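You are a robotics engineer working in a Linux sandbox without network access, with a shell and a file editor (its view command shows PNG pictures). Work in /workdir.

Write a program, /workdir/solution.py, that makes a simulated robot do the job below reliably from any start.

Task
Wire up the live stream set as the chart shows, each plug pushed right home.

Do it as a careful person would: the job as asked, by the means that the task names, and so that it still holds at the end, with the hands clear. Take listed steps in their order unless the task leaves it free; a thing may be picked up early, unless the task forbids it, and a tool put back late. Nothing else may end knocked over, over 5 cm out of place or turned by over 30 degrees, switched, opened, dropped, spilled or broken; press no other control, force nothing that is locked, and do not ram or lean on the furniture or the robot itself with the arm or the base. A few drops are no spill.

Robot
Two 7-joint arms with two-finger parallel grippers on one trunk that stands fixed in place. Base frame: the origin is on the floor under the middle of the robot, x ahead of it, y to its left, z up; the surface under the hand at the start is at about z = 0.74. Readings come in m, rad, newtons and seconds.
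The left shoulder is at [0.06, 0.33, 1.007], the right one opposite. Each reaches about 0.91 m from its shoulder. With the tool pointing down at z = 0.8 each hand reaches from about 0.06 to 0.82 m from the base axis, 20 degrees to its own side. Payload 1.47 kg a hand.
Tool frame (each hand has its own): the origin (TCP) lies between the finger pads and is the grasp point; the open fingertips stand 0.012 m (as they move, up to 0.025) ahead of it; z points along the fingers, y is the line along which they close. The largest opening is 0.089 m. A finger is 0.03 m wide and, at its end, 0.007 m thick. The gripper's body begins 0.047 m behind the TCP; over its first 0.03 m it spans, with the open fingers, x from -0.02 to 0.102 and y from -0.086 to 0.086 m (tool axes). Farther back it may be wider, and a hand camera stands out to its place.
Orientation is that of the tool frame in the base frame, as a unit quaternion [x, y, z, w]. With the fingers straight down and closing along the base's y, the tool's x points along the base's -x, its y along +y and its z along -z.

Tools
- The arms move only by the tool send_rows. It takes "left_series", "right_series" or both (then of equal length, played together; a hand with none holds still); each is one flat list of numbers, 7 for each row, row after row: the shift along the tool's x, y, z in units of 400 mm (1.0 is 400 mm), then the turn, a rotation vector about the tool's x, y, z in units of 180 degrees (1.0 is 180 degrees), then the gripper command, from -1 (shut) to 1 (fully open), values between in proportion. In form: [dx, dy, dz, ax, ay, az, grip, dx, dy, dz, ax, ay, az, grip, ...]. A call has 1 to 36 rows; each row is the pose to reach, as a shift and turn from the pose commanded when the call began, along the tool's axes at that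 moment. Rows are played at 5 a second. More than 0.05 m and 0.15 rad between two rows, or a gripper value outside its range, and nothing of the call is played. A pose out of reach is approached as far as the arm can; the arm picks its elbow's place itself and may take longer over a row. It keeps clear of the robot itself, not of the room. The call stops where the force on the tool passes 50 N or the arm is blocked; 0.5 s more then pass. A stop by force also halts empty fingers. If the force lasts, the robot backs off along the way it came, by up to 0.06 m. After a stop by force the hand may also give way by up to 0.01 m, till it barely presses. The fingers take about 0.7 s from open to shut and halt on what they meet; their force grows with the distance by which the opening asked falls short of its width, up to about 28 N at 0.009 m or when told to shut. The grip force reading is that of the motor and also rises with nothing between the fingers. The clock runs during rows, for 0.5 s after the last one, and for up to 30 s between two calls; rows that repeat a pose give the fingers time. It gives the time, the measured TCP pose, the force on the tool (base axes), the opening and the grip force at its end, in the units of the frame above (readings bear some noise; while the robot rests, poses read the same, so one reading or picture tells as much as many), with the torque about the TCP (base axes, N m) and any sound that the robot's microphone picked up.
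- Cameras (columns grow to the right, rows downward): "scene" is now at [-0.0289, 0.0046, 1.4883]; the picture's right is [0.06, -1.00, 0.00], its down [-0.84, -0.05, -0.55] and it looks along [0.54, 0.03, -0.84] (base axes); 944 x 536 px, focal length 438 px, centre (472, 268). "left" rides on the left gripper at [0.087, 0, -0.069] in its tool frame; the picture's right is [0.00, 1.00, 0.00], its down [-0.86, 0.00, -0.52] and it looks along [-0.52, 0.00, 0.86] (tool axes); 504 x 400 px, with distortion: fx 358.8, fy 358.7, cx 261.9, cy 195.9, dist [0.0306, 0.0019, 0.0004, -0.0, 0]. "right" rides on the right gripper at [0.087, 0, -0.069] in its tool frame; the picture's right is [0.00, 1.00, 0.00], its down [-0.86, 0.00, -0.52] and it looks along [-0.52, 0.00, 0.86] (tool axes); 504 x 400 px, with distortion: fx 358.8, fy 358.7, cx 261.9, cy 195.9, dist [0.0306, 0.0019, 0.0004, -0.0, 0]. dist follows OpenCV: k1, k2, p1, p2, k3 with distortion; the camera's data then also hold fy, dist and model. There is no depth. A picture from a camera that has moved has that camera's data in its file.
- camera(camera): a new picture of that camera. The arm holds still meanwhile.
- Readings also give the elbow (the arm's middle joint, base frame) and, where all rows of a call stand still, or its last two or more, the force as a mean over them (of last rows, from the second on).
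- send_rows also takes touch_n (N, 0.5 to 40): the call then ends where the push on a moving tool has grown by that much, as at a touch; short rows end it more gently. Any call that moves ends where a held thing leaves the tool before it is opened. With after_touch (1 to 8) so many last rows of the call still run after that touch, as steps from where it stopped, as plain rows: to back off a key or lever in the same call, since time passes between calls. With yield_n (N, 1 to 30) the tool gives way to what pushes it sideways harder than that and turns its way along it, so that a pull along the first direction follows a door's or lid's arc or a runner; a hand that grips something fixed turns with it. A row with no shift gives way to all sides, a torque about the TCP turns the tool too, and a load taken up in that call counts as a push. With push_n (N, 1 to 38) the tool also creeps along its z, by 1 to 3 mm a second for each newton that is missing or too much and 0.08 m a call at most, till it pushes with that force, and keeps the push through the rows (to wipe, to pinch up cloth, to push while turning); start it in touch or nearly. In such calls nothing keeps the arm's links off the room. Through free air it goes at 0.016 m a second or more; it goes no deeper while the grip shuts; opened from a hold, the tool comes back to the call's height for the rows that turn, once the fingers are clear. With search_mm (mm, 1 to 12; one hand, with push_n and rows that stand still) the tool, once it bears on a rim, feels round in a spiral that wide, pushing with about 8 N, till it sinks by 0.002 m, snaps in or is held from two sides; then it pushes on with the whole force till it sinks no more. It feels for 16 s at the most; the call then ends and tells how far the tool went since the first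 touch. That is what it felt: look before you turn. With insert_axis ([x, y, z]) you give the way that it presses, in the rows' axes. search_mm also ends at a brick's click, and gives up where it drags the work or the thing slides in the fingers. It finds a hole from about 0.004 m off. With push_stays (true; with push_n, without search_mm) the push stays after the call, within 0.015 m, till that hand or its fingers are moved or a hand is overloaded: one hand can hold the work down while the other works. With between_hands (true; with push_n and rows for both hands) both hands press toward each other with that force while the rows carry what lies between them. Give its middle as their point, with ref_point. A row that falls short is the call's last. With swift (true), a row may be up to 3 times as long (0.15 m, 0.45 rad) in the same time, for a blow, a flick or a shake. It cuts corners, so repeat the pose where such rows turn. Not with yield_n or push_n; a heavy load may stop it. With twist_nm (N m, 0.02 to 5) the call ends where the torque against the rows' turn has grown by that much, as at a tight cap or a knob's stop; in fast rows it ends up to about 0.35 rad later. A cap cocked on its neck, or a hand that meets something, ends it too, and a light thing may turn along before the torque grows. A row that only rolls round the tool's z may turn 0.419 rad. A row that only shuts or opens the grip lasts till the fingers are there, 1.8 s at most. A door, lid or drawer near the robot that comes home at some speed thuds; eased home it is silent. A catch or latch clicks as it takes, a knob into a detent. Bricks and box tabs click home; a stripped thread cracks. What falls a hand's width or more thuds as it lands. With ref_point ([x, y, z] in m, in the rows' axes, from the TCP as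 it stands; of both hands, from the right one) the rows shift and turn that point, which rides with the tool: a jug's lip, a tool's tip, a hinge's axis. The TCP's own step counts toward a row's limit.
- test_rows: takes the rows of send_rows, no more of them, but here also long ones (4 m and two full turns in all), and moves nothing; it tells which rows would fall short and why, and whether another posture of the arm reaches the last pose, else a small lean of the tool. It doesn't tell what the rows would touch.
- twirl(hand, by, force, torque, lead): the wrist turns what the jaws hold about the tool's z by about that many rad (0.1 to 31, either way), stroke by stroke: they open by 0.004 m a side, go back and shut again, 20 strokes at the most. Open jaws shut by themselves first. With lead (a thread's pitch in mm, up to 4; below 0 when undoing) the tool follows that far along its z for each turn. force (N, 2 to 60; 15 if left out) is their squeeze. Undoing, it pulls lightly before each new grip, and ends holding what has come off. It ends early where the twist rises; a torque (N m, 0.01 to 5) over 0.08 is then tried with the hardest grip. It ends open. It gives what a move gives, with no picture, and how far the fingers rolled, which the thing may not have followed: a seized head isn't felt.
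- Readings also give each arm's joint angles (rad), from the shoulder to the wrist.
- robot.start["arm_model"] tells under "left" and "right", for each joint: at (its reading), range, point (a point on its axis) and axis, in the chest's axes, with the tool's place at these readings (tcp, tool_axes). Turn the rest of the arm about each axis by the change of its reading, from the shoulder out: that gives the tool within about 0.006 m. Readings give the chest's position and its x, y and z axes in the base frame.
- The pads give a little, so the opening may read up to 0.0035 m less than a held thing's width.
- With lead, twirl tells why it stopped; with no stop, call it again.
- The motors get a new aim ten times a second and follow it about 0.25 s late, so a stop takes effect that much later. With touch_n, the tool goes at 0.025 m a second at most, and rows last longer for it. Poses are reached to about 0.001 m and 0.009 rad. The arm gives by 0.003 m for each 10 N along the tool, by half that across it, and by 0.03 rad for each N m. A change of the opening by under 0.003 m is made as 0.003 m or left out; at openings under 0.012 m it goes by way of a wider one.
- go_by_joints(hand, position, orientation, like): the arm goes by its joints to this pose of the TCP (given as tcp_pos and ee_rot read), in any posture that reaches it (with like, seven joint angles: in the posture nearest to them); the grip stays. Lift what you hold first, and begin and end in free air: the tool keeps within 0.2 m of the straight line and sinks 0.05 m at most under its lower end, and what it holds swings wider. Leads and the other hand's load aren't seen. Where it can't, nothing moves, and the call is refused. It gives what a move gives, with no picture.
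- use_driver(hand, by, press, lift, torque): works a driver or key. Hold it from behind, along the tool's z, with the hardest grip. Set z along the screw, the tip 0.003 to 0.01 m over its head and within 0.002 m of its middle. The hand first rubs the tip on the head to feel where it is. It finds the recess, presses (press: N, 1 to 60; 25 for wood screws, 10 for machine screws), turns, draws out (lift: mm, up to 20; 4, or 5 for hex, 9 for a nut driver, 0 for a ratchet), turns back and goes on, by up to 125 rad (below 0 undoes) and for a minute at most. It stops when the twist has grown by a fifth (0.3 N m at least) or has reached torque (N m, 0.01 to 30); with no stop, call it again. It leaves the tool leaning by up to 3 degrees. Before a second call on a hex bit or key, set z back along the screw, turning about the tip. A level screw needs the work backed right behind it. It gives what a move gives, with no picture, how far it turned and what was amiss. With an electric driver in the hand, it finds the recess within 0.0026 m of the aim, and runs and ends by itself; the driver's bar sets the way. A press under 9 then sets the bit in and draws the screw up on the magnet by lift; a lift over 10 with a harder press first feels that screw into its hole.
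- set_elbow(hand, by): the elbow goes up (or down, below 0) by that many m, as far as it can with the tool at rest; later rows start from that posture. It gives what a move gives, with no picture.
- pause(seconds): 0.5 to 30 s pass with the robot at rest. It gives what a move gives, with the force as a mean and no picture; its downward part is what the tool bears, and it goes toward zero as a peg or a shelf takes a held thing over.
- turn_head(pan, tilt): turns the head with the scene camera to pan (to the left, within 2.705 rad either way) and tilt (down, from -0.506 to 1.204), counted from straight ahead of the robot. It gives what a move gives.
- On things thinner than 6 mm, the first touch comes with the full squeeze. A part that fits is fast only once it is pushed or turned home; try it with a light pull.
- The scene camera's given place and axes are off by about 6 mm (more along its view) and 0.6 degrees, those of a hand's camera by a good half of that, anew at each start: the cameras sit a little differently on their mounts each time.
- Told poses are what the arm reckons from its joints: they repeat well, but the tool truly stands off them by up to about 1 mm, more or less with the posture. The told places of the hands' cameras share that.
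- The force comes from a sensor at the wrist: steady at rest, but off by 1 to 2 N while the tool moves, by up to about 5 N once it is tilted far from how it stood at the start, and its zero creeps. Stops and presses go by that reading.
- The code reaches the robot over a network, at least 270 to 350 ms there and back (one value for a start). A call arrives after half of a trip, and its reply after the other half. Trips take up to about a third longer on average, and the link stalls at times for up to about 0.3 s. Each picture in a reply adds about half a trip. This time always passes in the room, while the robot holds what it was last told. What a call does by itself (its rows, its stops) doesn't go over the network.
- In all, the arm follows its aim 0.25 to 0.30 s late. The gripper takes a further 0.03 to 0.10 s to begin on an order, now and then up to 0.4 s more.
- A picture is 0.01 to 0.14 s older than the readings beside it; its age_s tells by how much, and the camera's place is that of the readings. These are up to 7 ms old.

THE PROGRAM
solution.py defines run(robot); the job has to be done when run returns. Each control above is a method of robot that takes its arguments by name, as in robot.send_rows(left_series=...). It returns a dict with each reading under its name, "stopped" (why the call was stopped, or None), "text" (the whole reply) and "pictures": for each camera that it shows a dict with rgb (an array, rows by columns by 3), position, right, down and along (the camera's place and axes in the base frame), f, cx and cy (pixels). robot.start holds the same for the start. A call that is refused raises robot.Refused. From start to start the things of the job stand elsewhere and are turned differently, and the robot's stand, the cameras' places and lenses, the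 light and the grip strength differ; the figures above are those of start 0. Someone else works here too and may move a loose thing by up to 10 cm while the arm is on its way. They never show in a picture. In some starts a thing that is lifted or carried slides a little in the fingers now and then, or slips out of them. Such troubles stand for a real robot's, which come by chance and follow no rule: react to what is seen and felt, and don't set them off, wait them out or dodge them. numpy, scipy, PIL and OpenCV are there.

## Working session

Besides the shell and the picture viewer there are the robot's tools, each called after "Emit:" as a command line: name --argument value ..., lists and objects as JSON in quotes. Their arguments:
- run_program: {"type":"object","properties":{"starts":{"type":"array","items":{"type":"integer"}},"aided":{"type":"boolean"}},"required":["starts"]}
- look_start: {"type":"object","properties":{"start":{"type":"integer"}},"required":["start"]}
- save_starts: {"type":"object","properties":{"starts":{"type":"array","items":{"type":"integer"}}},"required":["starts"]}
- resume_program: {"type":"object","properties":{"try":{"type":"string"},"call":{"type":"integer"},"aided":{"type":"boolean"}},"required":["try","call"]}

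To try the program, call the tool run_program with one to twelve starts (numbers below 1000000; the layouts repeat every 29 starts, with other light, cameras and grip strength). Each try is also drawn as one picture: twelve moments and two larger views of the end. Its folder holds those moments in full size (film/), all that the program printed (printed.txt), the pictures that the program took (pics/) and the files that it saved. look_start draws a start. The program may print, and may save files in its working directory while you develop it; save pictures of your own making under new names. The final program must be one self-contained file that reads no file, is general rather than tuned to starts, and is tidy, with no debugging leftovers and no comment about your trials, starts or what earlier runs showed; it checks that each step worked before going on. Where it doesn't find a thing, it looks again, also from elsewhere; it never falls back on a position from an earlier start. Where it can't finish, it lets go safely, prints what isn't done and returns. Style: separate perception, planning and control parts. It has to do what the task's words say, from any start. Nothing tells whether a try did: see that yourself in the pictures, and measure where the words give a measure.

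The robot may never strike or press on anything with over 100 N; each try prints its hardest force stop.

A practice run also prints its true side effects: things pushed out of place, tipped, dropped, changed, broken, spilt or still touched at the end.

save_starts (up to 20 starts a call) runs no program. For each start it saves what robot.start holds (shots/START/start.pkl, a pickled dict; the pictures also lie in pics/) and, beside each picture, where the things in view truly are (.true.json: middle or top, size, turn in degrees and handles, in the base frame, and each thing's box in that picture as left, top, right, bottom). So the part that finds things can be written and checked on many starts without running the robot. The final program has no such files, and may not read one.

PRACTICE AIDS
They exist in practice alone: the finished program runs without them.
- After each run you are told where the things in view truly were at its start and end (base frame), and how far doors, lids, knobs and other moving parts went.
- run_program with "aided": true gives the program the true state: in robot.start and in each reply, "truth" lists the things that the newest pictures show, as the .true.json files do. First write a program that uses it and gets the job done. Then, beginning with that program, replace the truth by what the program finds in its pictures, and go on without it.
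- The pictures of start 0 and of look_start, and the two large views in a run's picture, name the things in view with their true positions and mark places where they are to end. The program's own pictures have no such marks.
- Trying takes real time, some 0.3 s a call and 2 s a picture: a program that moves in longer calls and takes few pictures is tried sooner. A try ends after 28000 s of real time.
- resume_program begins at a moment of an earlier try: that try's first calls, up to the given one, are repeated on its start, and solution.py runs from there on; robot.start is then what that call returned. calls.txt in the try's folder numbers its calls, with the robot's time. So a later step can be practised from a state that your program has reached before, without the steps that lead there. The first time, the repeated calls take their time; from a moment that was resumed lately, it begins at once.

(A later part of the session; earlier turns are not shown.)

```bash
cd /workdir && cp -r src src_run021 && wc -l src/* && cat src/p0_models.py src/p1_camera.py
```

```text
  239 src/p0_models.py
  176 src/p1_camera.py
  283 src/p2_devices.py
  216 src/p3_plugs.py
  328 src/p4_planning.py
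  679 src/p5_control.py
 1921 total
"""Wire up the live stream set as its chart shows, each plug pushed right home.

The file has four parts: models (what the things look like), perception
(pictures in, poses out), planning (geometry only) and control (robot moves).
Lengths are in metres and angles in radians unless a name says otherwise.
"""
from collections import Counter
from dataclasses import dataclass, replace
from functools import cached_property, lru_cache
from itertools import islice, permutations, product

import cv2
import numpy as np
from PIL import Image, ImageDraw, ImageFont
from scipy.ndimage import map_coordinates
from scipy.optimize import least_squares
from scipy.spatial import KDTree
from scipy.spatial.transform import Rotation

# =============================================================================
# Models
# =============================================================================

MM = 1e-3
DEG = np.pi / 180
UP = np.array([0.0, 0.0, 1.0])
TABLE_Z = 0.74
HANDS = ("left", "right")
SIDE = {"left": 1.0, "right": -1.0}
SHOULDER = {hand: np.array([0.06, 0.33 * side, 1.007]) for hand, side in SIDE.items()}

MAX_OPENING = 0.089
FINGER_LENGTH = 0.025        # from the TCP to the tips of nearly shut fingers
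FINGER_WIDTH = 0.030
FINGER_THICKNESS = 0.007
FINGER_END = {0.089: 9.63 * MM, 0.040: 21.51 * MM, 0.015: 22.5 * MM}   # as seen, along tool z, by opening
# A finger and its linkage as boxes, in mm: across its width, out from its pad, back from its end.
FINGER_BOXES = (((-16, 16), (0, 7.5), (0, 40)), ((-8, 8), (0, 14.5), (11, 50)),
                ((-8, 9), (4, 23), (46, 60)), ((-8, 8), (6, 34), (60, 80)))


@dataclass(frozen=True)
class PlugKind:
    """A plug's shape. Its frame sits at the shoulder, x along the pin, z up."""
    name: str
    length: float
    width: float
    height: float
    rounding: float
    pin_length: float
    pin_width: float
    pin_height: float

    @property
    def is_round(self):
        return self.width == self.height


JACK = PlugKind("jack", *np.array([35.0, 15.0, 15.0, 0.2, 30.0, 6.35, 6.35]) * MM)
MINI_JACK = PlugKind("mini jack", *np.array([27.3, 12.0, 12.0, 0.2, 14.0, 3.5, 3.5]) * MM)
BARREL = PlugKind("barrel", *np.array([29.0, 13.0, 13.0, 0.2, 9.5, 5.5, 5.5]) * MM)
USB_A = PlugKind("USB-A", *np.array([31.6, 18.0, 10.2, 2.4, 8.0, 12.0, 4.5]) * MM)
USB_C = PlugKind("USB-C", *np.array([27.4, 14.0, 9.6, 2.3, 6.0, 8.3, 2.5]) * MM)
SLEEVE_LENGTH = 11 * MM      # strain relief behind a plug's body
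SLEEVE_RADII = (4.1 * MM, 2.9 * MM)
CORD_WIDTH, CORD_LENGTH = 4 * MM, 0.38
LEAD_COLOURS = {"purple": (0.71, 0.50, 1.0), "red": (1.0, 0.34, 0.31), "green": (0.45, 1.0, 0.63),
                "blue": (0.30, 0.54, 1.0), "yellow": (1.0, 0.84, 0.22)}


@dataclass(frozen=True)
class Socket:
    label: str
    kind: PlugKind
    offset: float            # to the right of the front's middle
    label_size: tuple        # width and height of its lettering, in mm


@dataclass(frozen=True)
class DeviceKind:
    name: str
    width: float
    depth: float
    fittings: tuple          # what stands on its base: from and to how far behind the front, width, height
    name_width_mm: float
    colour: tuple            # of the front, relative to the table top
    sockets: tuple

    def socket(self, label):
        return next(s for s in self.sockets if s.label == label)


DEVICES = {d.name: d for d in (
    DeviceKind("microphone", 0.100, 0.11, ((0.04, 0.11, 0.06, 0.25),), 72.6, (0.98, 0.77, 0.76), (
        Socket("OUT", JACK, 0.0, (26.7, 8.9)),)),
    DeviceKind("mixer", 0.185, 0.12, ((0.019, 0.044, 0.154, 0.07), (0.064, 0.082, 0.14, 0.082)),
               33.6, (0.25, 0.25, 0.26), (
        Socket("MIC", JACK, -66 * MM, (22.3, 9.1)),
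        Socket("EAR", MINI_JACK, -22 * MM, (26.0, 9.1)),
        Socket("POWER", USB_C, 22 * MM, (33.1, 6.7)),
        Socket("LIVE", MINI_JACK, 66 * MM, (27.5, 9.1)))),
    DeviceKind("charger", 0.145, 0.12, (), 53.4, (0.71, 0.72, 0.75), (
        Socket("SOUND", USB_A, -46 * MM, (34.6, 7.0)),
        Socket("PHONE", USB_A, 0.0, (33.8, 7.0)),
        Socket("LAMP", BARREL, 46 * MM, (33.7, 8.5)))),
    DeviceKind("phone dock", 0.110, 0.12, ((0.06, 0.12, 0.08, 0.21),), 72.3, (0.86, 0.84, 0.83), (
        Socket("AUDIO", MINI_JACK, -24 * MM, (34.7, 7.7)),
        Socket("POWER", USB_C, 24 * MM, (33.1, 6.7)))),
    DeviceKind("ring light", 0.110, 0.13, ((0.04, 0.13, 0.20, 0.38),), 61.1, (0.48, 0.71, 0.70), (
        Socket("POWER", BARREL, 0.0, (33.1, 6.7)),)),
)}
FRONT_BOTTOM, FRONT_TOP = 5.2 * MM, 65 * MM      # heights above the table
NAME_HEIGHT, SOCKET_HEIGHT, LABEL_HEIGHT = 12.6 * MM, 34 * MM, 53.8 * MM
PLATE_SIZE = (22.4 * MM, 17 * MM)
HOLE_MARGIN = 0.6 * MM


@dataclass(frozen=True)
class Link:
    """One end of a lead, and the socket that it belongs in."""
    lead: str
    device: str
    label: str

    @property
    def kind(self):
        return DEVICES[self.device].socket(self.label).kind

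    def __str__(self):
        return f"{self.lead} lead to {self.device} {self.label}"


# The chart. Short spans and inner ends come first, so that the wiring stays out of the hands' way.
CHART = (Link("purple", "mixer", "MIC"), Link("purple", "microphone", "OUT"),
         Link("red", "charger", "SOUND"), Link("red", "mixer", "POWER"),
         Link("blue", "charger", "PHONE"), Link("blue", "phone dock", "POWER"),
         Link("yellow", "charger", "LAMP"), Link("yellow", "ring light", "POWER"),
         Link("green", "mixer", "LIVE"), Link("green", "phone dock", "AUDIO"))


def unit(vector):
    return vector / np.linalg.norm(vector, axis=-1, keepdims=True)


def wrap(angle):
    return (angle + np.pi) % (2 * np.pi) - np.pi


def heading(yaw):
    return np.array([np.cos(yaw), np.sin(yaw), 0.0])


def turn(yaw=0.0, pitch=0.0, roll=0.0):
    """Rotation matrix; a positive pitch dips the x axis."""
    return Rotation.from_euler("ZYX", [yaw, pitch, roll]).as_matrix()


def box_corners(*ranges):
    return np.stack(np.meshgrid(*ranges), axis=-1).reshape(-1, 3)


def box_points(ranges, counts):
    """A grid of points that fills a box, with so many along each axis."""
    return box_corners(*(np.linspace(*ends, count) for ends, count in zip(ranges, counts)))


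@dataclass(frozen=True, eq=False)
class Pose:
    """A frame: its origin and its axes (the columns)."""
    pos: np.ndarray
    axes: np.ndarray

    def __matmul__(self, other):
        return Pose(self.to_outer(other.pos), self.axes @ other.axes)

    def inverse(self):
        return Pose(-self.pos @ self.axes, self.axes.T)

    def to_outer(self, points):
        return self.pos + np.asarray(points) @ self.axes.T

    def to_inner(self, points):
        return (np.asarray(points) - self.pos) @ self.axes

    def shifted(self, step):
        return Pose(self.pos + step, self.axes)

    def ahead(self, distance, left=0.0, up=0.0):
        return Pose(self.to_outer([distance, left, up]), self.axes)

    def nudged(self, change):
        """Shifted and turned by six numbers along its own axes."""
        return self @ Pose(np.asarray(change[:3], float), Rotation.from_rotvec(change[3:]).as_matrix())

    def rolled(self, angle):
        return self.nudged([0.0, 0.0, 0.0, angle, 0.0, 0.0])

    def change_to(self, other):
        """The six numbers that nudge this pose onto the other."""
        return np.r_[self.to_inner(other.pos), Rotation.from_matrix(self.axes.T @ other.axes).as_rotvec()]

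    @property
    def yaw(self):
        return float(np.arctan2(self.axes[1, 0], self.axes[0, 0]))


@dataclass(frozen=True, eq=False)
class Device:
    """A device on the table: the middle of its front and the way into it."""
    kind: DeviceKind
    x: float
    y: float
    yaw: float

    def front_point(self, right, height):
        right, height = np.broadcast_arrays(right, height)
        return (np.array([self.x, self.y, TABLE_Z]) + right[..., None] * heading(self.yaw - np.pi / 2)
                + height[..., None] * UP)

    def seat(self, label):
        """The pose of a plug that is right home in this socket."""
        return Pose(self.front_point(self.kind.socket(label).offset, SOCKET_HEIGHT), turn(self.yaw))

    @cached_property
    def frame(self):
        return Pose(self.front_point(0.0, 0.0), turn(self.yaw))

    @cached_property
    def boxes(self):
        """The base and then its fittings, each as its lowest and highest corner in the device's frame."""
        parts = ((0.0, self.kind.depth, self.kind.width, FRONT_TOP), *self.kind.fittings)
        return np.array([[(near, -width / 2, 0.0), (far, width / 2, height)] for near, far, width, height in parts])

    def distance(self, points):
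        """How far the nearest of some points is from the device."""
        local = self.frame.to_inner(points)
        return min(np.linalg.norm(local - np.clip(local, low, high), axis=-1).min() for low, high in self.boxes)


# =============================================================================
# Perception: cameras
# =============================================================================

def told_camera_pose(picture):
    axes = np.array([picture["right"], picture["down"], picture["along"]], float).T
    return Pose(np.array(picture["position"], float), Rotation.from_matrix(axes).as_matrix())


def table_grid(middle, reach, step, z):
    """A level grid of points, its rows along x and its columns along y."""
    x, y = (middle[i] + np.arange(-int(reach[i] / step), int(reach[i] / step) + 1) * step for i in (0, 1))
    return np.stack(np.broadcast_arrays(x[:, None], y[None], z), axis=-1)


def table_white(picture):
    """The colour of the table top, from the strip in front of the devices."""
    view = View(picture, told_camera_pose(picture), np.float32(1.0))
    strip = table_grid((0.46, 0.0), (0.07, 0.45), 4 * MM, TABLE_Z)
    colours = view.sample(view.rgb, strip)[view.sees(view.project(strip))]
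    level = colours.mean(axis=1)
    return np.median(colours[level >= np.median(level)], axis=0)


class View:
    """A picture, in colours relative to the table top, with the lens and the pose of its camera."""

    def __init__(self, picture, pose, white):
        self.rgb = np.asarray(picture["rgb"], np.float32) / white
        self.grey = self.rgb.mean(axis=2)
        self.pose = pose
        self.focal = np.array([picture["f"], picture.get("fy", picture["f"])], float)
        self.centre = np.array([picture["cx"], picture["cy"]], float)
        self.distortion = np.array(picture.get("dist", np.zeros(5)), float)
        self.unhidden = np.ones(self.grey.shape, np.float32)

    @cached_property
    def tint(self):
        """For each lead, how much of its hue each pixel holds."""
        chroma = self.rgb - self.grey[..., None]
        strength = (chroma ** 2).sum(axis=2)
        tints = {}
        for lead, colour in LEAD_COLOURS.items():
            own = np.float32(colour / np.mean(colour) - 1)
            along = chroma @ unit(own)
            tints[lead] = np.maximum(along - np.sqrt(np.maximum(strength - along ** 2, 0)), 0) / np.linalg.norm(own)
        return tints

    @cached_property
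    def cover(self):
        """For each lead, the share of each pixel that it covers, whatever the shade."""
        return {lead: tint / (self.grey + np.float32(0.02)) for lead, tint in self.tint.items()}

    def any_lead(self, but=None):
        return np.max([cover for lead, cover in self.cover.items() if lead != but], axis=0)

    def hide(self, corners):
        """Mark what lies behind a convex shape as hidden."""
        pixels = np.clip(self.project(corners), -2000, 2000).round().astype(np.int32)
        cv2.fillConvexPoly(self.unhidden, cv2.convexHull(pixels), 0.0)

    def hide_device(self, device, margin):
        for low, high in device.boxes:
            self.hide(device.frame.to_outer(box_corners(*zip(low - margin, high + margin))))

    def hide_fingers(self, tool, opening):
        end = np.interp(-opening, -np.array(list(FINGER_END)), list(FINGER_END.values()))
        for box in FINGER_BOXES:
            for side in (1, -1):
                self.hide(tool.to_outer(box_corners(*box) * MM * [1, side, -1] + [0, side * opening / 2, end]))

    def project(self, points, pose=None):
        local = (pose or self.pose).to_inner(points)
        depth = np.maximum(local[..., 2], 1e-3)
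        x, y = local[..., 0] / depth, local[..., 1] / depth
        k1, k2, p1, p2, k3 = self.distortion
        r2 = x * x + y * y
        gain = 1 + r2 * (k1 + r2 * (k2 + r2 * k3))
        bent = np.stack([x * gain + 2 * p1 * x * y + p2 * (r2 + 2 * x * x),
                         y * gain + 2 * p2 * x * y + p1 * (r2 + 2 * y * y)], axis=-1)
        return bent * self.focal + self.centre

    def sees(self, pixels, margin=2):
        rows, columns = self.grey.shape
        return np.all((pixels >= margin) & (pixels < [columns - margin, rows - margin]), axis=-1)

    def sample(self, image, points):
        """The image's values at a grid of points in space."""
        pixels = np.clip(self.project(points), -9, 9999).astype(np.float32)
        return cv2.remap(image, pixels, None, cv2.INTER_LINEAR)

    def at_height(self, point, z):
        """Where the sight line through a point meets the level z."""
        ray = point - self.pose.pos
        return self.pose.pos + ray * (z - self.pose.pos[2]) / ray[..., 2:]


def read_pixels(image, pixels):
    return map_coordinates(image, [pixels[..., 1], pixels[..., 0]], order=1, mode="nearest")


def find_edges(image, pixels, normals, reach):
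    """Along each normal, the place where the image rises most, and by how much per pixel."""
    steps = np.arange(-reach, reach + 0.01, 0.5)
    profiles = read_pixels(image, pixels[:, None] + steps[:, None] * normals[:, None])
    slopes = profiles[:, 2:] - profiles[:, :-2]
    rise = slopes.max(axis=1)
    peak = steps[1:-1][slopes.argmax(axis=1)]
    weights = np.maximum(slopes - 0.5 * rise[:, None], 1e-9) * (abs(steps[1:-1] - peak[:, None]) <= 1.5)
    offset = weights @ steps[1:-1] / weights.sum(axis=1)
    return pixels + offset[:, None] * normals, rise


def finger_edges(opening):
    """Points on the fingers' straight outlines in the tool frame, and points just further along them."""
    end = FINGER_END[min(FINGER_END, key=lambda known: abs(known - opening))]
    edges = (((-11, 0.26, -1.42), (11, 0.26, -1.42), 8),        # mm: x, out from the pad, back from the end
             ((-15.24, 0.26, 26), (-15.24, 0.26, 4), 8),
             ((15.55, 3, 0), (15.55, 5.5, 0), 4),
             ((15.55, 7.02, 3), (15.55, 7.02, 11), 6),
             ((7.48, 14.01, 12), (7.48, 14.01, 23), 6))
    points = np.vstack([np.linspace(a, b, count) for a, b, count in edges])
    along = np.vstack([np.tile(unit(np.subtract(b, a)), (count, 1)) for a, b, count in edges])

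    def both_fingers(side_step):
        mirrored = [(points + side * side_step * along) * MM * [1, side, -1] + [0, side * opening / 2, end]
                    for side in (1, -1)]
        return np.vstack(mirrored)
    return both_fingers(0.0), both_fingers(0.5)


def calibrate_mount(shots, told_mount):
    """The true pose of a hand camera in the tool frame, from the outlines of the fingers.

    shots holds (picture, opening) pairs. Returns None if the outlines aren't seen clearly.
    """
    scenes = []
    for picture, opening in shots:
        view = View(picture, told_mount, np.float32(1.0))
        points, further = finger_edges(opening)
        tangent = unit(view.project(further) - view.project(points))
        image = cv2.GaussianBlur(view.grey, (0, 0), 0.7)
        scenes.append((view, image, points, tangent[:, ::-1] * [1, -1]))

    grid = np.arange(-14, 14.1, 1.0) * MM
    shifts = np.stack(np.meshgrid(grid, grid, grid), axis=-1).reshape(-1, 3)
    contrast = np.zeros(len(shifts))
    for view, image, points, outward in scenes:
        pixels = view.project(points - shifts[:, None])
        levels = np.log(image + 8)
        step = read_pixels(levels, pixels + 3 * outward) - read_pixels(levels, pixels - 3 * outward)
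        contrast += np.clip(step, -0.5, 0.9).sum(axis=1)
    change = np.r_[shifts[contrast.argmax()] @ told_mount.axes, 0, 0, 0]

    spread = np.r_[[5 * MM] * 3, [0.3 * DEG] * 3]
    for reach in (6, 4, 3):
        found = [find_edges(image, view.project(points, told_mount.nudged(change)), outward, reach)
                 for view, image, points, outward in scenes]

        def misses(trial):
            pose = told_mount.nudged(trial)
            return np.concatenate([((view.project(points, pose) - edges) * outward).sum(axis=1)[rise > 8]
                                   for (view, _, points, outward), (edges, rise) in zip(scenes, found)])
        change = robust_fit(misses, change, spread, noise=0.35)
    fitting = np.sum(abs(misses(change)) < 0.8) / sum(len(scene[2]) for scene in scenes)
    return told_mount.nudged(change) if fitting > 0.7 else None


def robust_fit(misses, start, spread, noise, expected=0.0):
    """Least squares that discounts outliers and draws the unknowns toward what is expected."""
    def terms(trial):
        scaled = misses(trial) / noise
        return np.r_[np.sign(scaled) * np.sqrt(2 * np.log1p(scaled ** 2 / 2)), (trial - expected) / spread]
    return least_squares(terms, start, x_scale=spread, max_nfev=40).x
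```

```bash
cd /workdir && cat src/p2_devices.py
```

```text
# =============================================================================
# Perception: devices
# =============================================================================

DRAWING_STEP = 0.25 * MM
DRAWING_HEIGHTS = (74 * MM, -6 * MM)
SEARCH_YAWS = np.arange(-30, 31, 10) * DEG


@lru_cache(maxsize=None)
def lettering(text, bold):
    sheet = Image.new("L", (60 * len(text) + 40, 100))
    ImageDraw.Draw(sheet).text((10, 5), text, fill=255, font=ImageFont.load_default(64), stroke_width=2 * bold)
    return np.asarray(sheet.crop(sheet.getbbox()), np.float32) / 255


def front_grid(kind, step, margin):
    """Places on a drawing of a device's front: to the right of its middle, and above the table."""
    count = int((kind.width / 2 + margin) / step)
    return np.meshgrid(np.arange(-count, count + 1) * step, np.arange(*DRAWING_HEIGHTS, -step))


@lru_cache(maxsize=None)
def front_drawing(kind, step, blur, margin):
    """How a device's front looks, in colours relative to the table top."""
    right, height = front_grid(kind, DRAWING_STEP, margin)
    colour = np.array(kind.colour)
    ink = 0.8 if colour.max() < 0.4 else 0.2
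    drawing = np.ones(right.shape + (3,)) * colour

    def paint(cover, shade):
        drawing[:] += cover[..., None] * (shade - drawing)

    def write(text, bold, middle, level, size):
        letters = lettering(text, bold)
        column = ((right - middle) / (size[0] * MM) + 0.5) * letters.shape[1] - 0.5
        row = ((level - height) / (size[1] * MM) + 0.5) * letters.shape[0] - 0.5
        paint(map_coordinates(letters, [row, column], order=1), ink)

    paint(height > FRONT_TOP, 1.2 * colour)
    paint((height < FRONT_BOTTOM) | (abs(right) > kind.width / 2 - 1 * MM), 0.7)
    write(kind.name.upper(), False, 0.0, NAME_HEIGHT, (kind.name_width_mm, 7.8))
    for socket in kind.sockets:
        across, up = abs(right - socket.offset), abs(height - SOCKET_HEIGHT)
        half = np.array([socket.kind.pin_width, socket.kind.pin_height]) / 2 + HOLE_MARGIN
        write(socket.label, True, socket.offset, LABEL_HEIGHT, socket.label_size)
        paint((across < PLATE_SIZE[0] / 2) & (up < PLATE_SIZE[1] / 2), 0.78 if min(colour) > 0.8 else 0.88)
        paint(np.hypot(across, up) < half[0] if socket.kind.is_round else (across < half[0]) & (up < half[1]), 0.12)
    drawing = cv2.GaussianBlur(drawing.astype(np.float32), (0, 0), blur / DRAWING_STEP)
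    wanted_right, wanted_height = front_grid(kind, step, margin)
    pixels = np.stack([wanted_right - right[0, 0], height[0, 0] - wanted_height], axis=-1) / DRAWING_STEP
    return cv2.remap(drawing, pixels.astype(np.float32), None, cv2.INTER_LINEAR, borderMode=cv2.BORDER_REPLICATE)


def detail(image, scale):
    """An image less its slow shading."""
    return image - cv2.GaussianBlur(image, (0, 0), scale)


def likeness(image, pattern):
    """Correlation with a pattern at each place, marked down where the image is much fainter than the pattern."""
    rows, columns = pattern.shape
    pattern = pattern - pattern.mean()
    product = cv2.matchTemplate(image, pattern, cv2.TM_CCORR) / pattern.size
    power = cv2.boxFilter(image * image, -1, (columns, rows), anchor=(0, 0))[:len(product), :product.shape[1]]
    return product / (pattern.std() * np.sqrt(power + 0.1 * pattern.var()))


def search_front(view, kind, middle, reach, yaws, step):
    """The best matches (score, device) for a front within reach (ahead, sideways) of a place."""
    image = view.rgb
    pixel = np.linalg.norm(np.r_[middle, TABLE_Z] - view.pose.pos) / view.focal[0]
    drawing = front_drawing(kind, step, round(max(0.9 * pixel, 0.6 * step), 4), -3 * MM)
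    if step > 1.5 * pixel:
        image = cv2.GaussianBlur(image, (0, 0), 0.5 * step / pixel)
    tint, pattern = drawing.mean(axis=(0, 1)), detail(drawing.mean(axis=2), 8 * MM / step)
    spare = int(16 * MM / step)
    count = int((reach[1] + kind.width / 2) / step)
    right, height = np.meshgrid(np.arange(-count, count + 1) * step,
                                DRAWING_HEIGHTS[0] - np.arange(-spare, len(drawing) + spare) * step)
    rows, columns = drawing.shape[:2]
    matches = []
    for yaw in yaws:
        depth_reach = reach[0] + reach[1] * abs(np.sin(yaw))
        for ahead in np.arange(-depth_reach, depth_reach + 0.01, 0.02):
            plane = Device(kind, *(middle + ahead * heading(yaw)[:2]), yaw)
            strip = view.sample(image, plane.front_point(right, height))
            score = likeness(detail(strip.mean(axis=2), 8 * MM / step), pattern)
            seen = cv2.boxFilter(strip, -1, (columns, rows), anchor=(0, 0))[:score.shape[0], :score.shape[1]]
            ratio = np.log((seen + 0.02) / (tint + 0.02))
            score -= 3 * ratio.std(axis=2) + 0.5 * np.maximum(abs(ratio.mean(axis=2)) - 0.25, 0)
            row, column = np.unravel_index(score.argmax(), score.shape)
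            point = plane.front_point(right[0, column + columns // 2], SOCKET_HEIGHT + (spare - row) * step)
            x, y, _ = view.at_height(point, TABLE_Z + SOCKET_HEIGHT)
            if abs(x - middle[0]) < reach[0] + 0.02:
                matches.append((float(score[row, column]), Device(kind, x, y, yaw)))
    matches.sort(key=lambda match: -match[0])
    distinct = []
    for score, device in matches:
        if all(np.hypot(device.x - other.x, device.y - other.y) > 0.04 for _, other in distinct):
            distinct.append((score, device))
    return distinct[:3]


def find_devices(view):
    """The rough poses of the devices that a view of the whole table shows, by name."""
    choices = [[match for match in search_front(view, kind, np.array([0.64, 0.0]), (0.16, 0.62), SEARCH_YAWS, 2.5 * MM)
                if match[0] > 0.15] + [(0.0, None)] for kind in DEVICES.values()]

    def merit(matches):
        found = [device for _, device in matches if device]
        overlap = any(np.hypot(a.x - b.x, a.y - b.y) < 0.4 * (a.kind.width + b.kind.width)
                      for a, b in permutations(found, 2))
        return -1.0 if overlap else sum(score for score, _ in matches)
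    return {device.kind.name: device for _, device in max(product(*choices), key=merit) if device}


def scene_correction(view, rough, exact):
    """The change to a camera's pose that makes it see the devices where they were measured."""
    seen, true = (np.array([devices[name].front_point(0.0, SOCKET_HEIGHT) for name in rough])
                  for devices in (rough, exact))
    return robust_fit(lambda trial: (view.project(true, view.pose.nudged(trial)) - view.project(seen)).ravel(),
                      np.zeros(6), np.r_[[6 * MM] * 3, [0.6 * DEG] * 3], noise=1.0)


@dataclass(frozen=True)
class Mark:
    """A patch of a front that can be matched; its precision (across, up) is in mm."""
    name: str
    place: tuple
    half_size: tuple
    precision: tuple
    mix: tuple = (1.0, 1.0, 1.0)


def front_marks(kind):
    marks = []
    for socket in kind.sockets:
        marks.append(Mark(socket.label, (socket.offset, SOCKET_HEIGHT),
                          (socket.kind.pin_width / 2 + 3.5 * MM, 6.5 * MM), (0.1, 0.12)))
        marks.append(Mark("label " + socket.label, (socket.offset, LABEL_HEIGHT),
                          (socket.label_size[0] / 2 * MM + 2 * MM, 7 * MM), (0.5, 0.3)))
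    quarter = kind.name_width_mm / 4 * MM
    hue = tuple(np.subtract(kind.colour, np.mean(kind.colour)))
    for side in (-1, 1):
        marks.append(Mark(f"name {side}", (side * quarter, NAME_HEIGHT), (quarter + 1 * MM, 5.5 * MM), (2.0, 0.25)))
        if np.linalg.norm(hue) > 0.1:
            marks.append(Mark(f"corner {side}", (side * (kind.width / 2 - 3 * MM), FRONT_BOTTOM + 3 * MM),
                              (8 * MM, 8 * MM), (1.0, 0.5), hue))
    return marks


def partial_likeness(image, seen, pattern, known):
    """Correlation with a pattern at each place, over the pixels that both show; 0 where too few do."""
    image, pattern = image - image.mean(), pattern - pattern[known > 0].mean()

    def total(values, weights):
        return cv2.matchTemplate(values * seen, weights * known, cv2.TM_CCORR)
    count = total(1, 1) + 1e-6
    image_mean, pattern_mean = total(image, 1) / count, total(1, pattern) / count
    image_power = total(image ** 2, 1) / count - image_mean ** 2
    pattern_power = total(1, pattern ** 2) / count - pattern_mean ** 2
    product = total(image, pattern) / count - image_mean * pattern_mean
    enough = (count > 0.35 * known.sum()) & (pattern_power > 0.5 * pattern[known > 0].var())
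    return enough * product / np.sqrt(np.maximum(image_power * pattern_power, 1e-14))


def best_shift(score, least):
    """How far (across, down) from the middle of a map its peak is, or None if that is weak or at the rim."""
    row, column = np.unravel_index(score.argmax(), score.shape)
    rows, columns = score.shape
    if score[row, column] < least or not (0 < row < rows - 1 and 0 < column < columns - 1):
        return None
    return np.array([column - columns // 2 + peak_offset(score[row, column - 1:column + 2]),
                     row - rows // 2 + peak_offset(score[row - 1:row + 2, column])])


def bare(view, points):
    """1 at the points that neither a finger nor a lead hides, else 0."""
    unhidden = cv2.erode(view.unhidden * (view.any_lead() < 0.45), np.ones((3, 3)))
    return np.floor(view.sample(unhidden, points) + 0.01)


def match_marks(view, device, reach):
    """Where the marks of a front are really seen: (mark, a point on its sight line)."""
    step = 0.5 * MM
    pixel = np.linalg.norm(device.front_point(0.0, SOCKET_HEIGHT) - view.pose.pos) / view.focal[0]
    drawing = front_drawing(device.kind, step, round(max(1.1 * pixel, 0.4 * MM), 4), 6 * MM)
    right, height = front_grid(device.kind, step, 6 * MM)
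    spare = int(reach / step)
    found = []
    for mark in front_marks(device.kind):
        columns = np.flatnonzero(abs(right[0] - mark.place[0]) <= mark.half_size[0])
        rows = np.flatnonzero(abs(height[:, 0] - mark.place[1]) <= mark.half_size[1])
        points = device.front_point(*np.meshgrid(
            right[0, columns[0]] + np.arange(-spare, len(columns) + spare) * step,
            height[rows[0], 0] - np.arange(-spare, len(rows) + spare) * step))
        mix = np.float32(mark.mix)
        pattern = drawing[np.ix_(rows, columns)] @ mix
        shift = best_shift(partial_likeness(view.sample(view.rgb, points) @ mix, bare(view, points),
                                            pattern, np.ones_like(pattern)), 0.6)
        if shift is not None:
            found.append((mark, device.front_point(*(mark.place + shift * step * [1, -1]))))
    return found


def peak_offset(values):
    bend = values[0] - 2 * values[1] + values[2]
    return float(0.5 * (values[0] - values[2]) / bend) if bend < -1e-9 else 0.0


def refine_front(view, device, reaches=(8 * MM, 4 * MM, 2.5 * MM), yaw_spread=8 * DEG):
    """The exact pose of a front from a near view, and the names of the marks that agree with it.

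    The device is None when too little of the front is recognised.
    """
    first = np.array([device.x, device.y, device.yaw])
    for reach in reaches:
        found = match_marks(view, device, reach)
        if len(found) < 2:
            return None, set()
        rays = np.array([point for _, point in found]) - view.pose.pos
        places = np.array([mark.place for mark, _ in found])
        precision = np.array([mark.precision for mark, _ in found])

        def misses(trial):
            plane = Pose(np.r_[trial[:2], TABLE_Z], turn(trial[2]))
            eye, ray = plane.to_inner(view.pose.pos), rays @ plane.axes
            hits = eye - ray * eye[0] / ray[:, :1]
            return (hits[:, 1:] * [-1, 1] - places) / MM

        pose = np.array([device.x, device.y, device.yaw])
        for slack in (reach / MM / 4, 0.0):
            pose = robust_fit(lambda trial: (misses(trial) / (precision + slack)).ravel(), pose,
                              np.array([0.02, 0.02, yaw_spread]), noise=1.0, expected=first)
        device = Device(device.kind, *pose)
    agreeing = {mark.name for (mark, _), miss in zip(found, abs(misses(pose)) - 2 * precision) if miss.max() < 0.6}
    return (device, agreeing) if len(agreeing) >= 2 else (None, set())


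def measure_device(view, expected, reach):
    """The exact pose of a device that a near view shows within reach of where it is expected, or None."""
    device, marks = refine_front(view, expected)
    if len(marks) < 3:
        matches = search_front(view, expected.kind, np.array([expected.x, expected.y]), (reach, reach),
                               expected.yaw + SEARCH_YAWS[1:-1] * 0.7, 1.5 * MM)
        if matches and matches[0][0] > 0.15:
            device, marks = refine_front(view, matches[0][1])
    return device if len(marks) >= 3 else None


def front_creep(before, now, device, label):
    """How far a socket has moved over the table between two near views, or None if that can't be seen."""
    step, spare, offset = 0.5 * MM, 24, device.kind.socket(label).offset
    half = device.kind.width / 2 + 2 * MM
    columns = np.arange(max(-half, offset - 0.06) / step - spare, min(half, offset + 0.06) / step + spare)
    rows = np.arange(FRONT_TOP / step + spare, -spare, -1)
    points = device.front_point(*np.meshgrid(columns * step, rows * step))
    inner = points[spare:-spare, spare:-spare]
    known = cv2.erode(bare(before, inner), np.ones((5, 5)))
    if known.mean() < 0.05:
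        return None
    score = partial_likeness(now.sample(detail(now.grey, 6), points), cv2.erode(bare(now, points), np.ones((5, 5))),
                             before.sample(detail(before.grey, 6), inner), known)
    shift = best_shift(score, 0.5)
    trace("  creep", round(float(score.max()), 2), round(float(known.mean()), 2))
    if shift is None:
        return None
    middle = inner[known > 0].mean(axis=0)
    seen = middle + step * (shift[0] * heading(device.yaw - np.pi / 2) - shift[1] * UP)
    return now.at_height(seen, middle[2]) - middle


def has_moved(before, now, device):
    """Whether two views from the same place differ over much of a device."""
    points = device.frame.to_outer(np.vstack([box_points(box.T, [count] * 3)
                                              for box, count in zip(device.boxes, (7, 4, 4))]))
    change = abs(cv2.GaussianBlur(now.rgb - before.rgb, (0, 0), 2.5)).max(axis=2)
    share = np.mean(read_pixels(change, now.project(points)) > 0.15)
    trace("  changed", device.kind.name, round(share, 2))
    return share > 0.15
```

```bash
cd /workdir && cat src/p3_plugs.py
```

```text
# =============================================================================
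# Perception: leads and plugs
# =============================================================================

@dataclass(frozen=True, eq=False)
class Plug:
    lead: str
    kind: PlugKind
    pose: Pose

    @property
    def middle(self):
        return self.pose.to_outer([-self.kind.length / 2, 0.0, 0.0])

    @property
    def tail(self):
        return self.pose.to_outer([-self.kind.length - SLEEVE_LENGTH, 0.0, 0.0])

    def at(self, pose):
        return Plug(self.lead, self.kind, pose)

    def corners(self, margin):
        """The corners of a box about its body and sleeve."""
        kind = self.kind
        half = np.array([kind.width, kind.height]) / 2 + margin
        return self.pose.to_outer(box_corners((-kind.length - SLEEVE_LENGTH, margin), *zip(-half, half)))


@lru_cache(maxsize=None)
def plug_pattern(kind, yaw, step):
    """Weights for a plug seen from above, centred on its body: positive on it, negative around it."""
    local = table_grid((0, 0), [kind.length / 2 + 20 * MM] * 2, step, 0.0) @ turn(yaw)
    along, across = local[..., 0], abs(local[..., 1])
    beside, beyond = across - kind.width / 2, abs(along) - kind.length / 2
    body = (beside < -0.5 * MM) & (beyond < -0.5 * MM)
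    tail = (along < 0) & (beyond > 0) & (beyond < 18 * MM)
    parts = ((body, 0.42), (tail & (across < 1.6 * MM), 0.08),
             ((beyond < 0) & (beside > 1.5 * MM) & (beside < 5 * MM), -0.22),
             (tail & (beyond > 4 * MM) & (across > 5 * MM) & (across < 9 * MM), -0.12),
             ((along > 0) & (beyond > 4 * MM) & (beyond < 14 * MM) & (across < 5 * MM), -0.16))
    return sum(part * weight / part.sum() for part, weight in parts).astype(np.float32)


def search_plugs(view, lead, kind, middle, reach, step):
    """Plugs of one lead and kind that lie within reach of a place: (score, plug). A clear plug scores near 1."""
    grid = table_grid(middle, np.add(reach, 0.03), step, TABLE_Z + kind.height / 2)
    own = np.clip(view.sample(view.cover[lead], grid) / 0.3 - 1, -1, 1)
    others = view.sample(view.any_lead(but=lead), grid)
    known = (view.sample(view.unhidden, grid) > 0.5) & ((others < 0.3) | (own > 0))
    signs = np.where(known, own, -0.2).astype(np.float32)
    yaws = np.arange(-180, 180, 10) * DEG
    scores = np.array([cv2.filter2D(signs, -1, plug_pattern(kind, yaw, step)) for yaw in yaws])
    best = scores.max(axis=0)
    found = []
    while best.max() > 0.4 and len(found) < 4:
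        place = np.unravel_index(best.argmax(), best.shape)
        around = scores[(slice(None), *place)]
        index = around.argmax()
        yaw = yaws[index] + 10 * DEG * peak_offset(around.take([index - 1, index, index + 1], mode="wrap"))
        found.append((float(best[place]), Plug(lead, kind, Pose(grid[place], turn(yaw)).ahead(kind.length / 2))))
        for taken in (grid[place], grid[place] - 0.015 * heading(yaw)):
            best[np.linalg.norm(grid - taken, axis=-1) < 0.018] = 0
    return found


def find_plugs(view, lead, kinds, middle, reach, step):
    """The plugs of a lead that lie within reach of a place, each as the kind that suits it best; best first."""
    matches = [match for kind in kinds for match in search_plugs(view, lead, kind, middle, reach, step)]
    distinct = []
    for score, plug in sorted(matches, key=lambda match: -match[0]):
        if all(np.linalg.norm(plug.middle - other.middle) > 0.02 for _, other in distinct):
            distinct.append((score, plug))
    return distinct


def crowding(view, plug):
    """The share of the room for the fingers at a plug that other leads take up."""
    room = plug.pose.to_outer(table_grid((-0.018, 0.0), (0.019, plug.kind.width / 2 + 0.011), 1.5 * MM, 0.0))
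    return float(np.mean(view.sample(view.any_lead(but=plug.lead), room) > 0.25))


@lru_cache(maxsize=None)
def plug_parts(kind):
    """The body and the sleeve as convex shapes: (corners, radius of the rounding about them)."""
    angles = np.arange(24) * np.pi / 12

    def ring(x, radius):
        return np.c_[np.full(24, x), radius * np.cos(angles), radius * np.sin(angles)]

    ends = (-kind.rounding, kind.rounding - kind.length)
    half_width, half_height = kind.width / 2 - kind.rounding, kind.height / 2 - kind.rounding
    if kind.is_round:
        body = np.vstack([ring(x, half_width) for x in ends])
    else:
        body = np.array([(x, y * half_width, z * half_height) for x in ends for y in (-1, 1) for z in (-1, 1)])
    sleeve = np.vstack([ring(-kind.length, SLEEVE_RADII[0]), ring(-kind.length - SLEEVE_LENGTH, SLEEVE_RADII[1])])
    return (body, kind.rounding), (sleeve, 0.0)


def plug_outline(view, kind, pose):
    """Points along a plug's outline: their place in the plug, the way out in the picture, and the rounding in pixels."""
    points, outward, rounding = [], [], []
    for corners, radius in plug_parts(kind):
        pixels = view.project(pose.to_outer(corners)).astype(np.float32)
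        hull = cv2.convexHull(pixels, returnPoints=False).ravel()
        for a, b in zip(hull, np.roll(hull, -1)):
            side = pixels[b] - pixels[a]
            count = int(np.clip(np.linalg.norm(side) / 3, 1, 12))
            points += [corners[a] + (corners[b] - corners[a]) * (i + 0.5) / count for i in range(count)]
            outward += [unit(np.array([side[1], -side[0]]))] * count
            rounding += [radius] * count
    depth = view.pose.to_inner(pose.to_outer(points))[:, 2]
    return np.array(points), np.array(outward), np.array(rounding) * view.focal[0] / depth


def fit_plug(views, plug, spread_mm, spread_deg, reaches=(8, 4, 2.5)):
    """A plug as its outline in some views places it, and the share of the outline that fits in the worst.

    The spreads tell how far it may be from where it is expected, along and about its own axes.
    """
    lead, kind, expected = plug.lead, plug.kind, plug.pose
    change = np.zeros(7)                 # the last unknown is how much blur swells the outline
    spread = np.r_[np.multiply(spread_mm, MM), np.multiply(spread_deg, DEG), 0.3]
    for reach in reaches:
        pose, traced = expected.nudged(change[:6]), []
        for view in views:
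            points, outward, rounding = plug_outline(view, kind, pose)
            pixels = view.project(pose.to_outer(points)) + rounding[:, None] * outward
            edges, rise = find_edges(-cv2.GaussianBlur(view.tint[lead], (0, 0), 0.7), pixels, outward, reach)
            inside, outside = (read_pixels(view.cover[lead], edges + side * outward) for side in (-2.5, 3))
            clear = view.sees(edges, 4) & (rise > 0.01) & (inside > 0.5) & (outside < 0.5)
            traced.append((view, points[clear], outward[clear],
                           edges[clear] - (rounding[:, None] * outward)[clear], len(points)))

        def misses_by_view(trial):
            pose = expected.nudged(trial[:6])
            return [((view.project(pose.to_outer(points)) - edges) * outward).sum(axis=1) + trial[6]
                    for view, points, outward, edges, _ in traced]
        change = robust_fit(lambda trial: np.concatenate(misses_by_view(trial)), change, spread, noise=reach / 5)
    fitting = min(np.sum(abs(misses) < 1.0) / count for misses, (*_, count) in zip(misses_by_view(change), traced))
    return plug.at(expected.nudged(change[:6])), fitting


def measure_plug(views, rough, kinds):
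    """A loose plug from some near views, or None. One that nearly lies flat is taken to do so."""
    fits = []
    for kind in kinds:
        flat = Pose(np.r_[rough.middle[:2], TABLE_Z + kind.height / 2], turn(rough.pose.yaw)).ahead(kind.length / 2)
        lying, _ = fit_plug(views, Plug(rough.lead, kind, flat), (4, 4, 0.01), (0.01, 0.01, 10))
        free, fitting = fit_plug(views, lying, (4, 4, 4), (0.01 if kind.is_round else 8, 10, 10))
        change = lying.pose.change_to(free.pose)
        trace("  measure", kind.name, round(fitting, 2), mm(free.middle - lying.middle), deg(change[3:]))
        is_flat = free.middle[2] - lying.middle[2] < 2.2 * MM and abs(change[4]) < 5.5 * DEG
        fits.append((fitting, lying if is_flat else free))
    fitting, plug = max(fits, key=lambda fit: fit[0])
    return plug if fitting > 0.25 else None


def lead_votes(view, plug):
    """For each lead, 1 where a view shows it, -1 where it plainly isn't, and 0 where it may be hidden.

    The plug itself doesn't count as a part of its lead.
    """
    own = np.zeros(view.grey.shape, np.uint8)
    for corners, radius in plug_parts(plug.kind):
        outline = cv2.convexHull(view.project(plug.pose.to_outer(corners)).round().astype(np.int32))
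        cv2.fillConvexPoly(own, outline, 1)
        cv2.polylines(own, [outline], True, 1, thickness=7 + int(4 * radius / MM))
    empty = (view.any_lead() < 0.45) & (own == 0)
    return {lead: (np.float32((cover > 0.45) & ((own == 0) | (lead != plug.lead))) - empty) * view.unhidden
            for lead, cover in view.cover.items()}


def cord_tops(views, plug, reach):
    """For each lead, points on the upper side of its cord about a plug: where the views agree that it is."""
    votes = [lead_votes(view, plug) for view in views]
    grid = table_grid(plug.middle, (reach, reach), 1 * MM, TABLE_Z)
    heights = {lead: np.zeros(grid.shape[:2]) for lead in LEAD_COLOURS}
    for height in np.arange(2, 40, 2.5) * MM:
        pixels = [np.clip(view.project(grid + height * UP), -9, 9999).astype(np.float32) for view in views]
        for lead in LEAD_COLOURS:
            cast = np.array([cv2.remap(vote[lead], at, None, cv2.INTER_LINEAR) for vote, at in zip(votes, pixels)])
            agreed = (cast.min(axis=0) > -0.5) & ((cast > 0.5).sum(axis=0) >= (1 if height < 3 * MM else 2))
            heights[lead][agreed] = height
    return {lead: (grid + top[..., None] * UP)[top > 0] for lead, top in heights.items()}


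def follow_cord(plug, tops):
    """Poses along a plug's own cord, each pointing toward the plug, for as far as the cord is seen."""
    place, way, poses, lost = plug.tail, -heading(plug.pose.yaw), [], 0
    while lost < 3 and len(poses) < 12:
        ahead = place + 9 * MM * way
        near = tops[np.linalg.norm((tops - ahead)[:, :2], axis=1) < 7 * MM]
        lost = 0 if len(near) > 15 else lost + 1
        if not lost:
            ahead = near.mean(axis=0)
            way = unit(way + unit((ahead - place) * [1, 1, 0]))
            poses.append(Pose(np.r_[ahead[:2], TABLE_Z], turn(np.arctan2(-way[1], -way[0]))))
        place = ahead
    return poses


def measure_held(view, expected, pitch_spread_deg):
    """A plug between the fingers, or None. One view can't tell its height from its place, so the height is kept."""
    plug, fitting = fit_plug([view], expected, (3, 0.3, 0.05), (0.01, pitch_spread_deg, 1))
    trace("  held", round(fitting, 2), mm(expected.pose.change_to(plug.pose)[:3]), deg(expected.pose.change_to(plug.pose)[3:]))
    return plug if fitting > 0.2 else None


def measure_gap(view, seated, expected_gap):
    """How far a plug in a socket is from being home, or None if it isn't seen there."""
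    plug, fitting = fit_plug([view], seated.at(seated.pose.ahead(-expected_gap)), (3, 1, 0.2), (1, 3, 2))
    trace("  gap fit", round(fitting, 2), mm(seated.pose.change_to(plug.pose)[:3]), deg(seated.pose.change_to(plug.pose)[3:]))
    return -seated.pose.to_inner(plug.pose.pos)[0] if fitting > 0.2 else None
```

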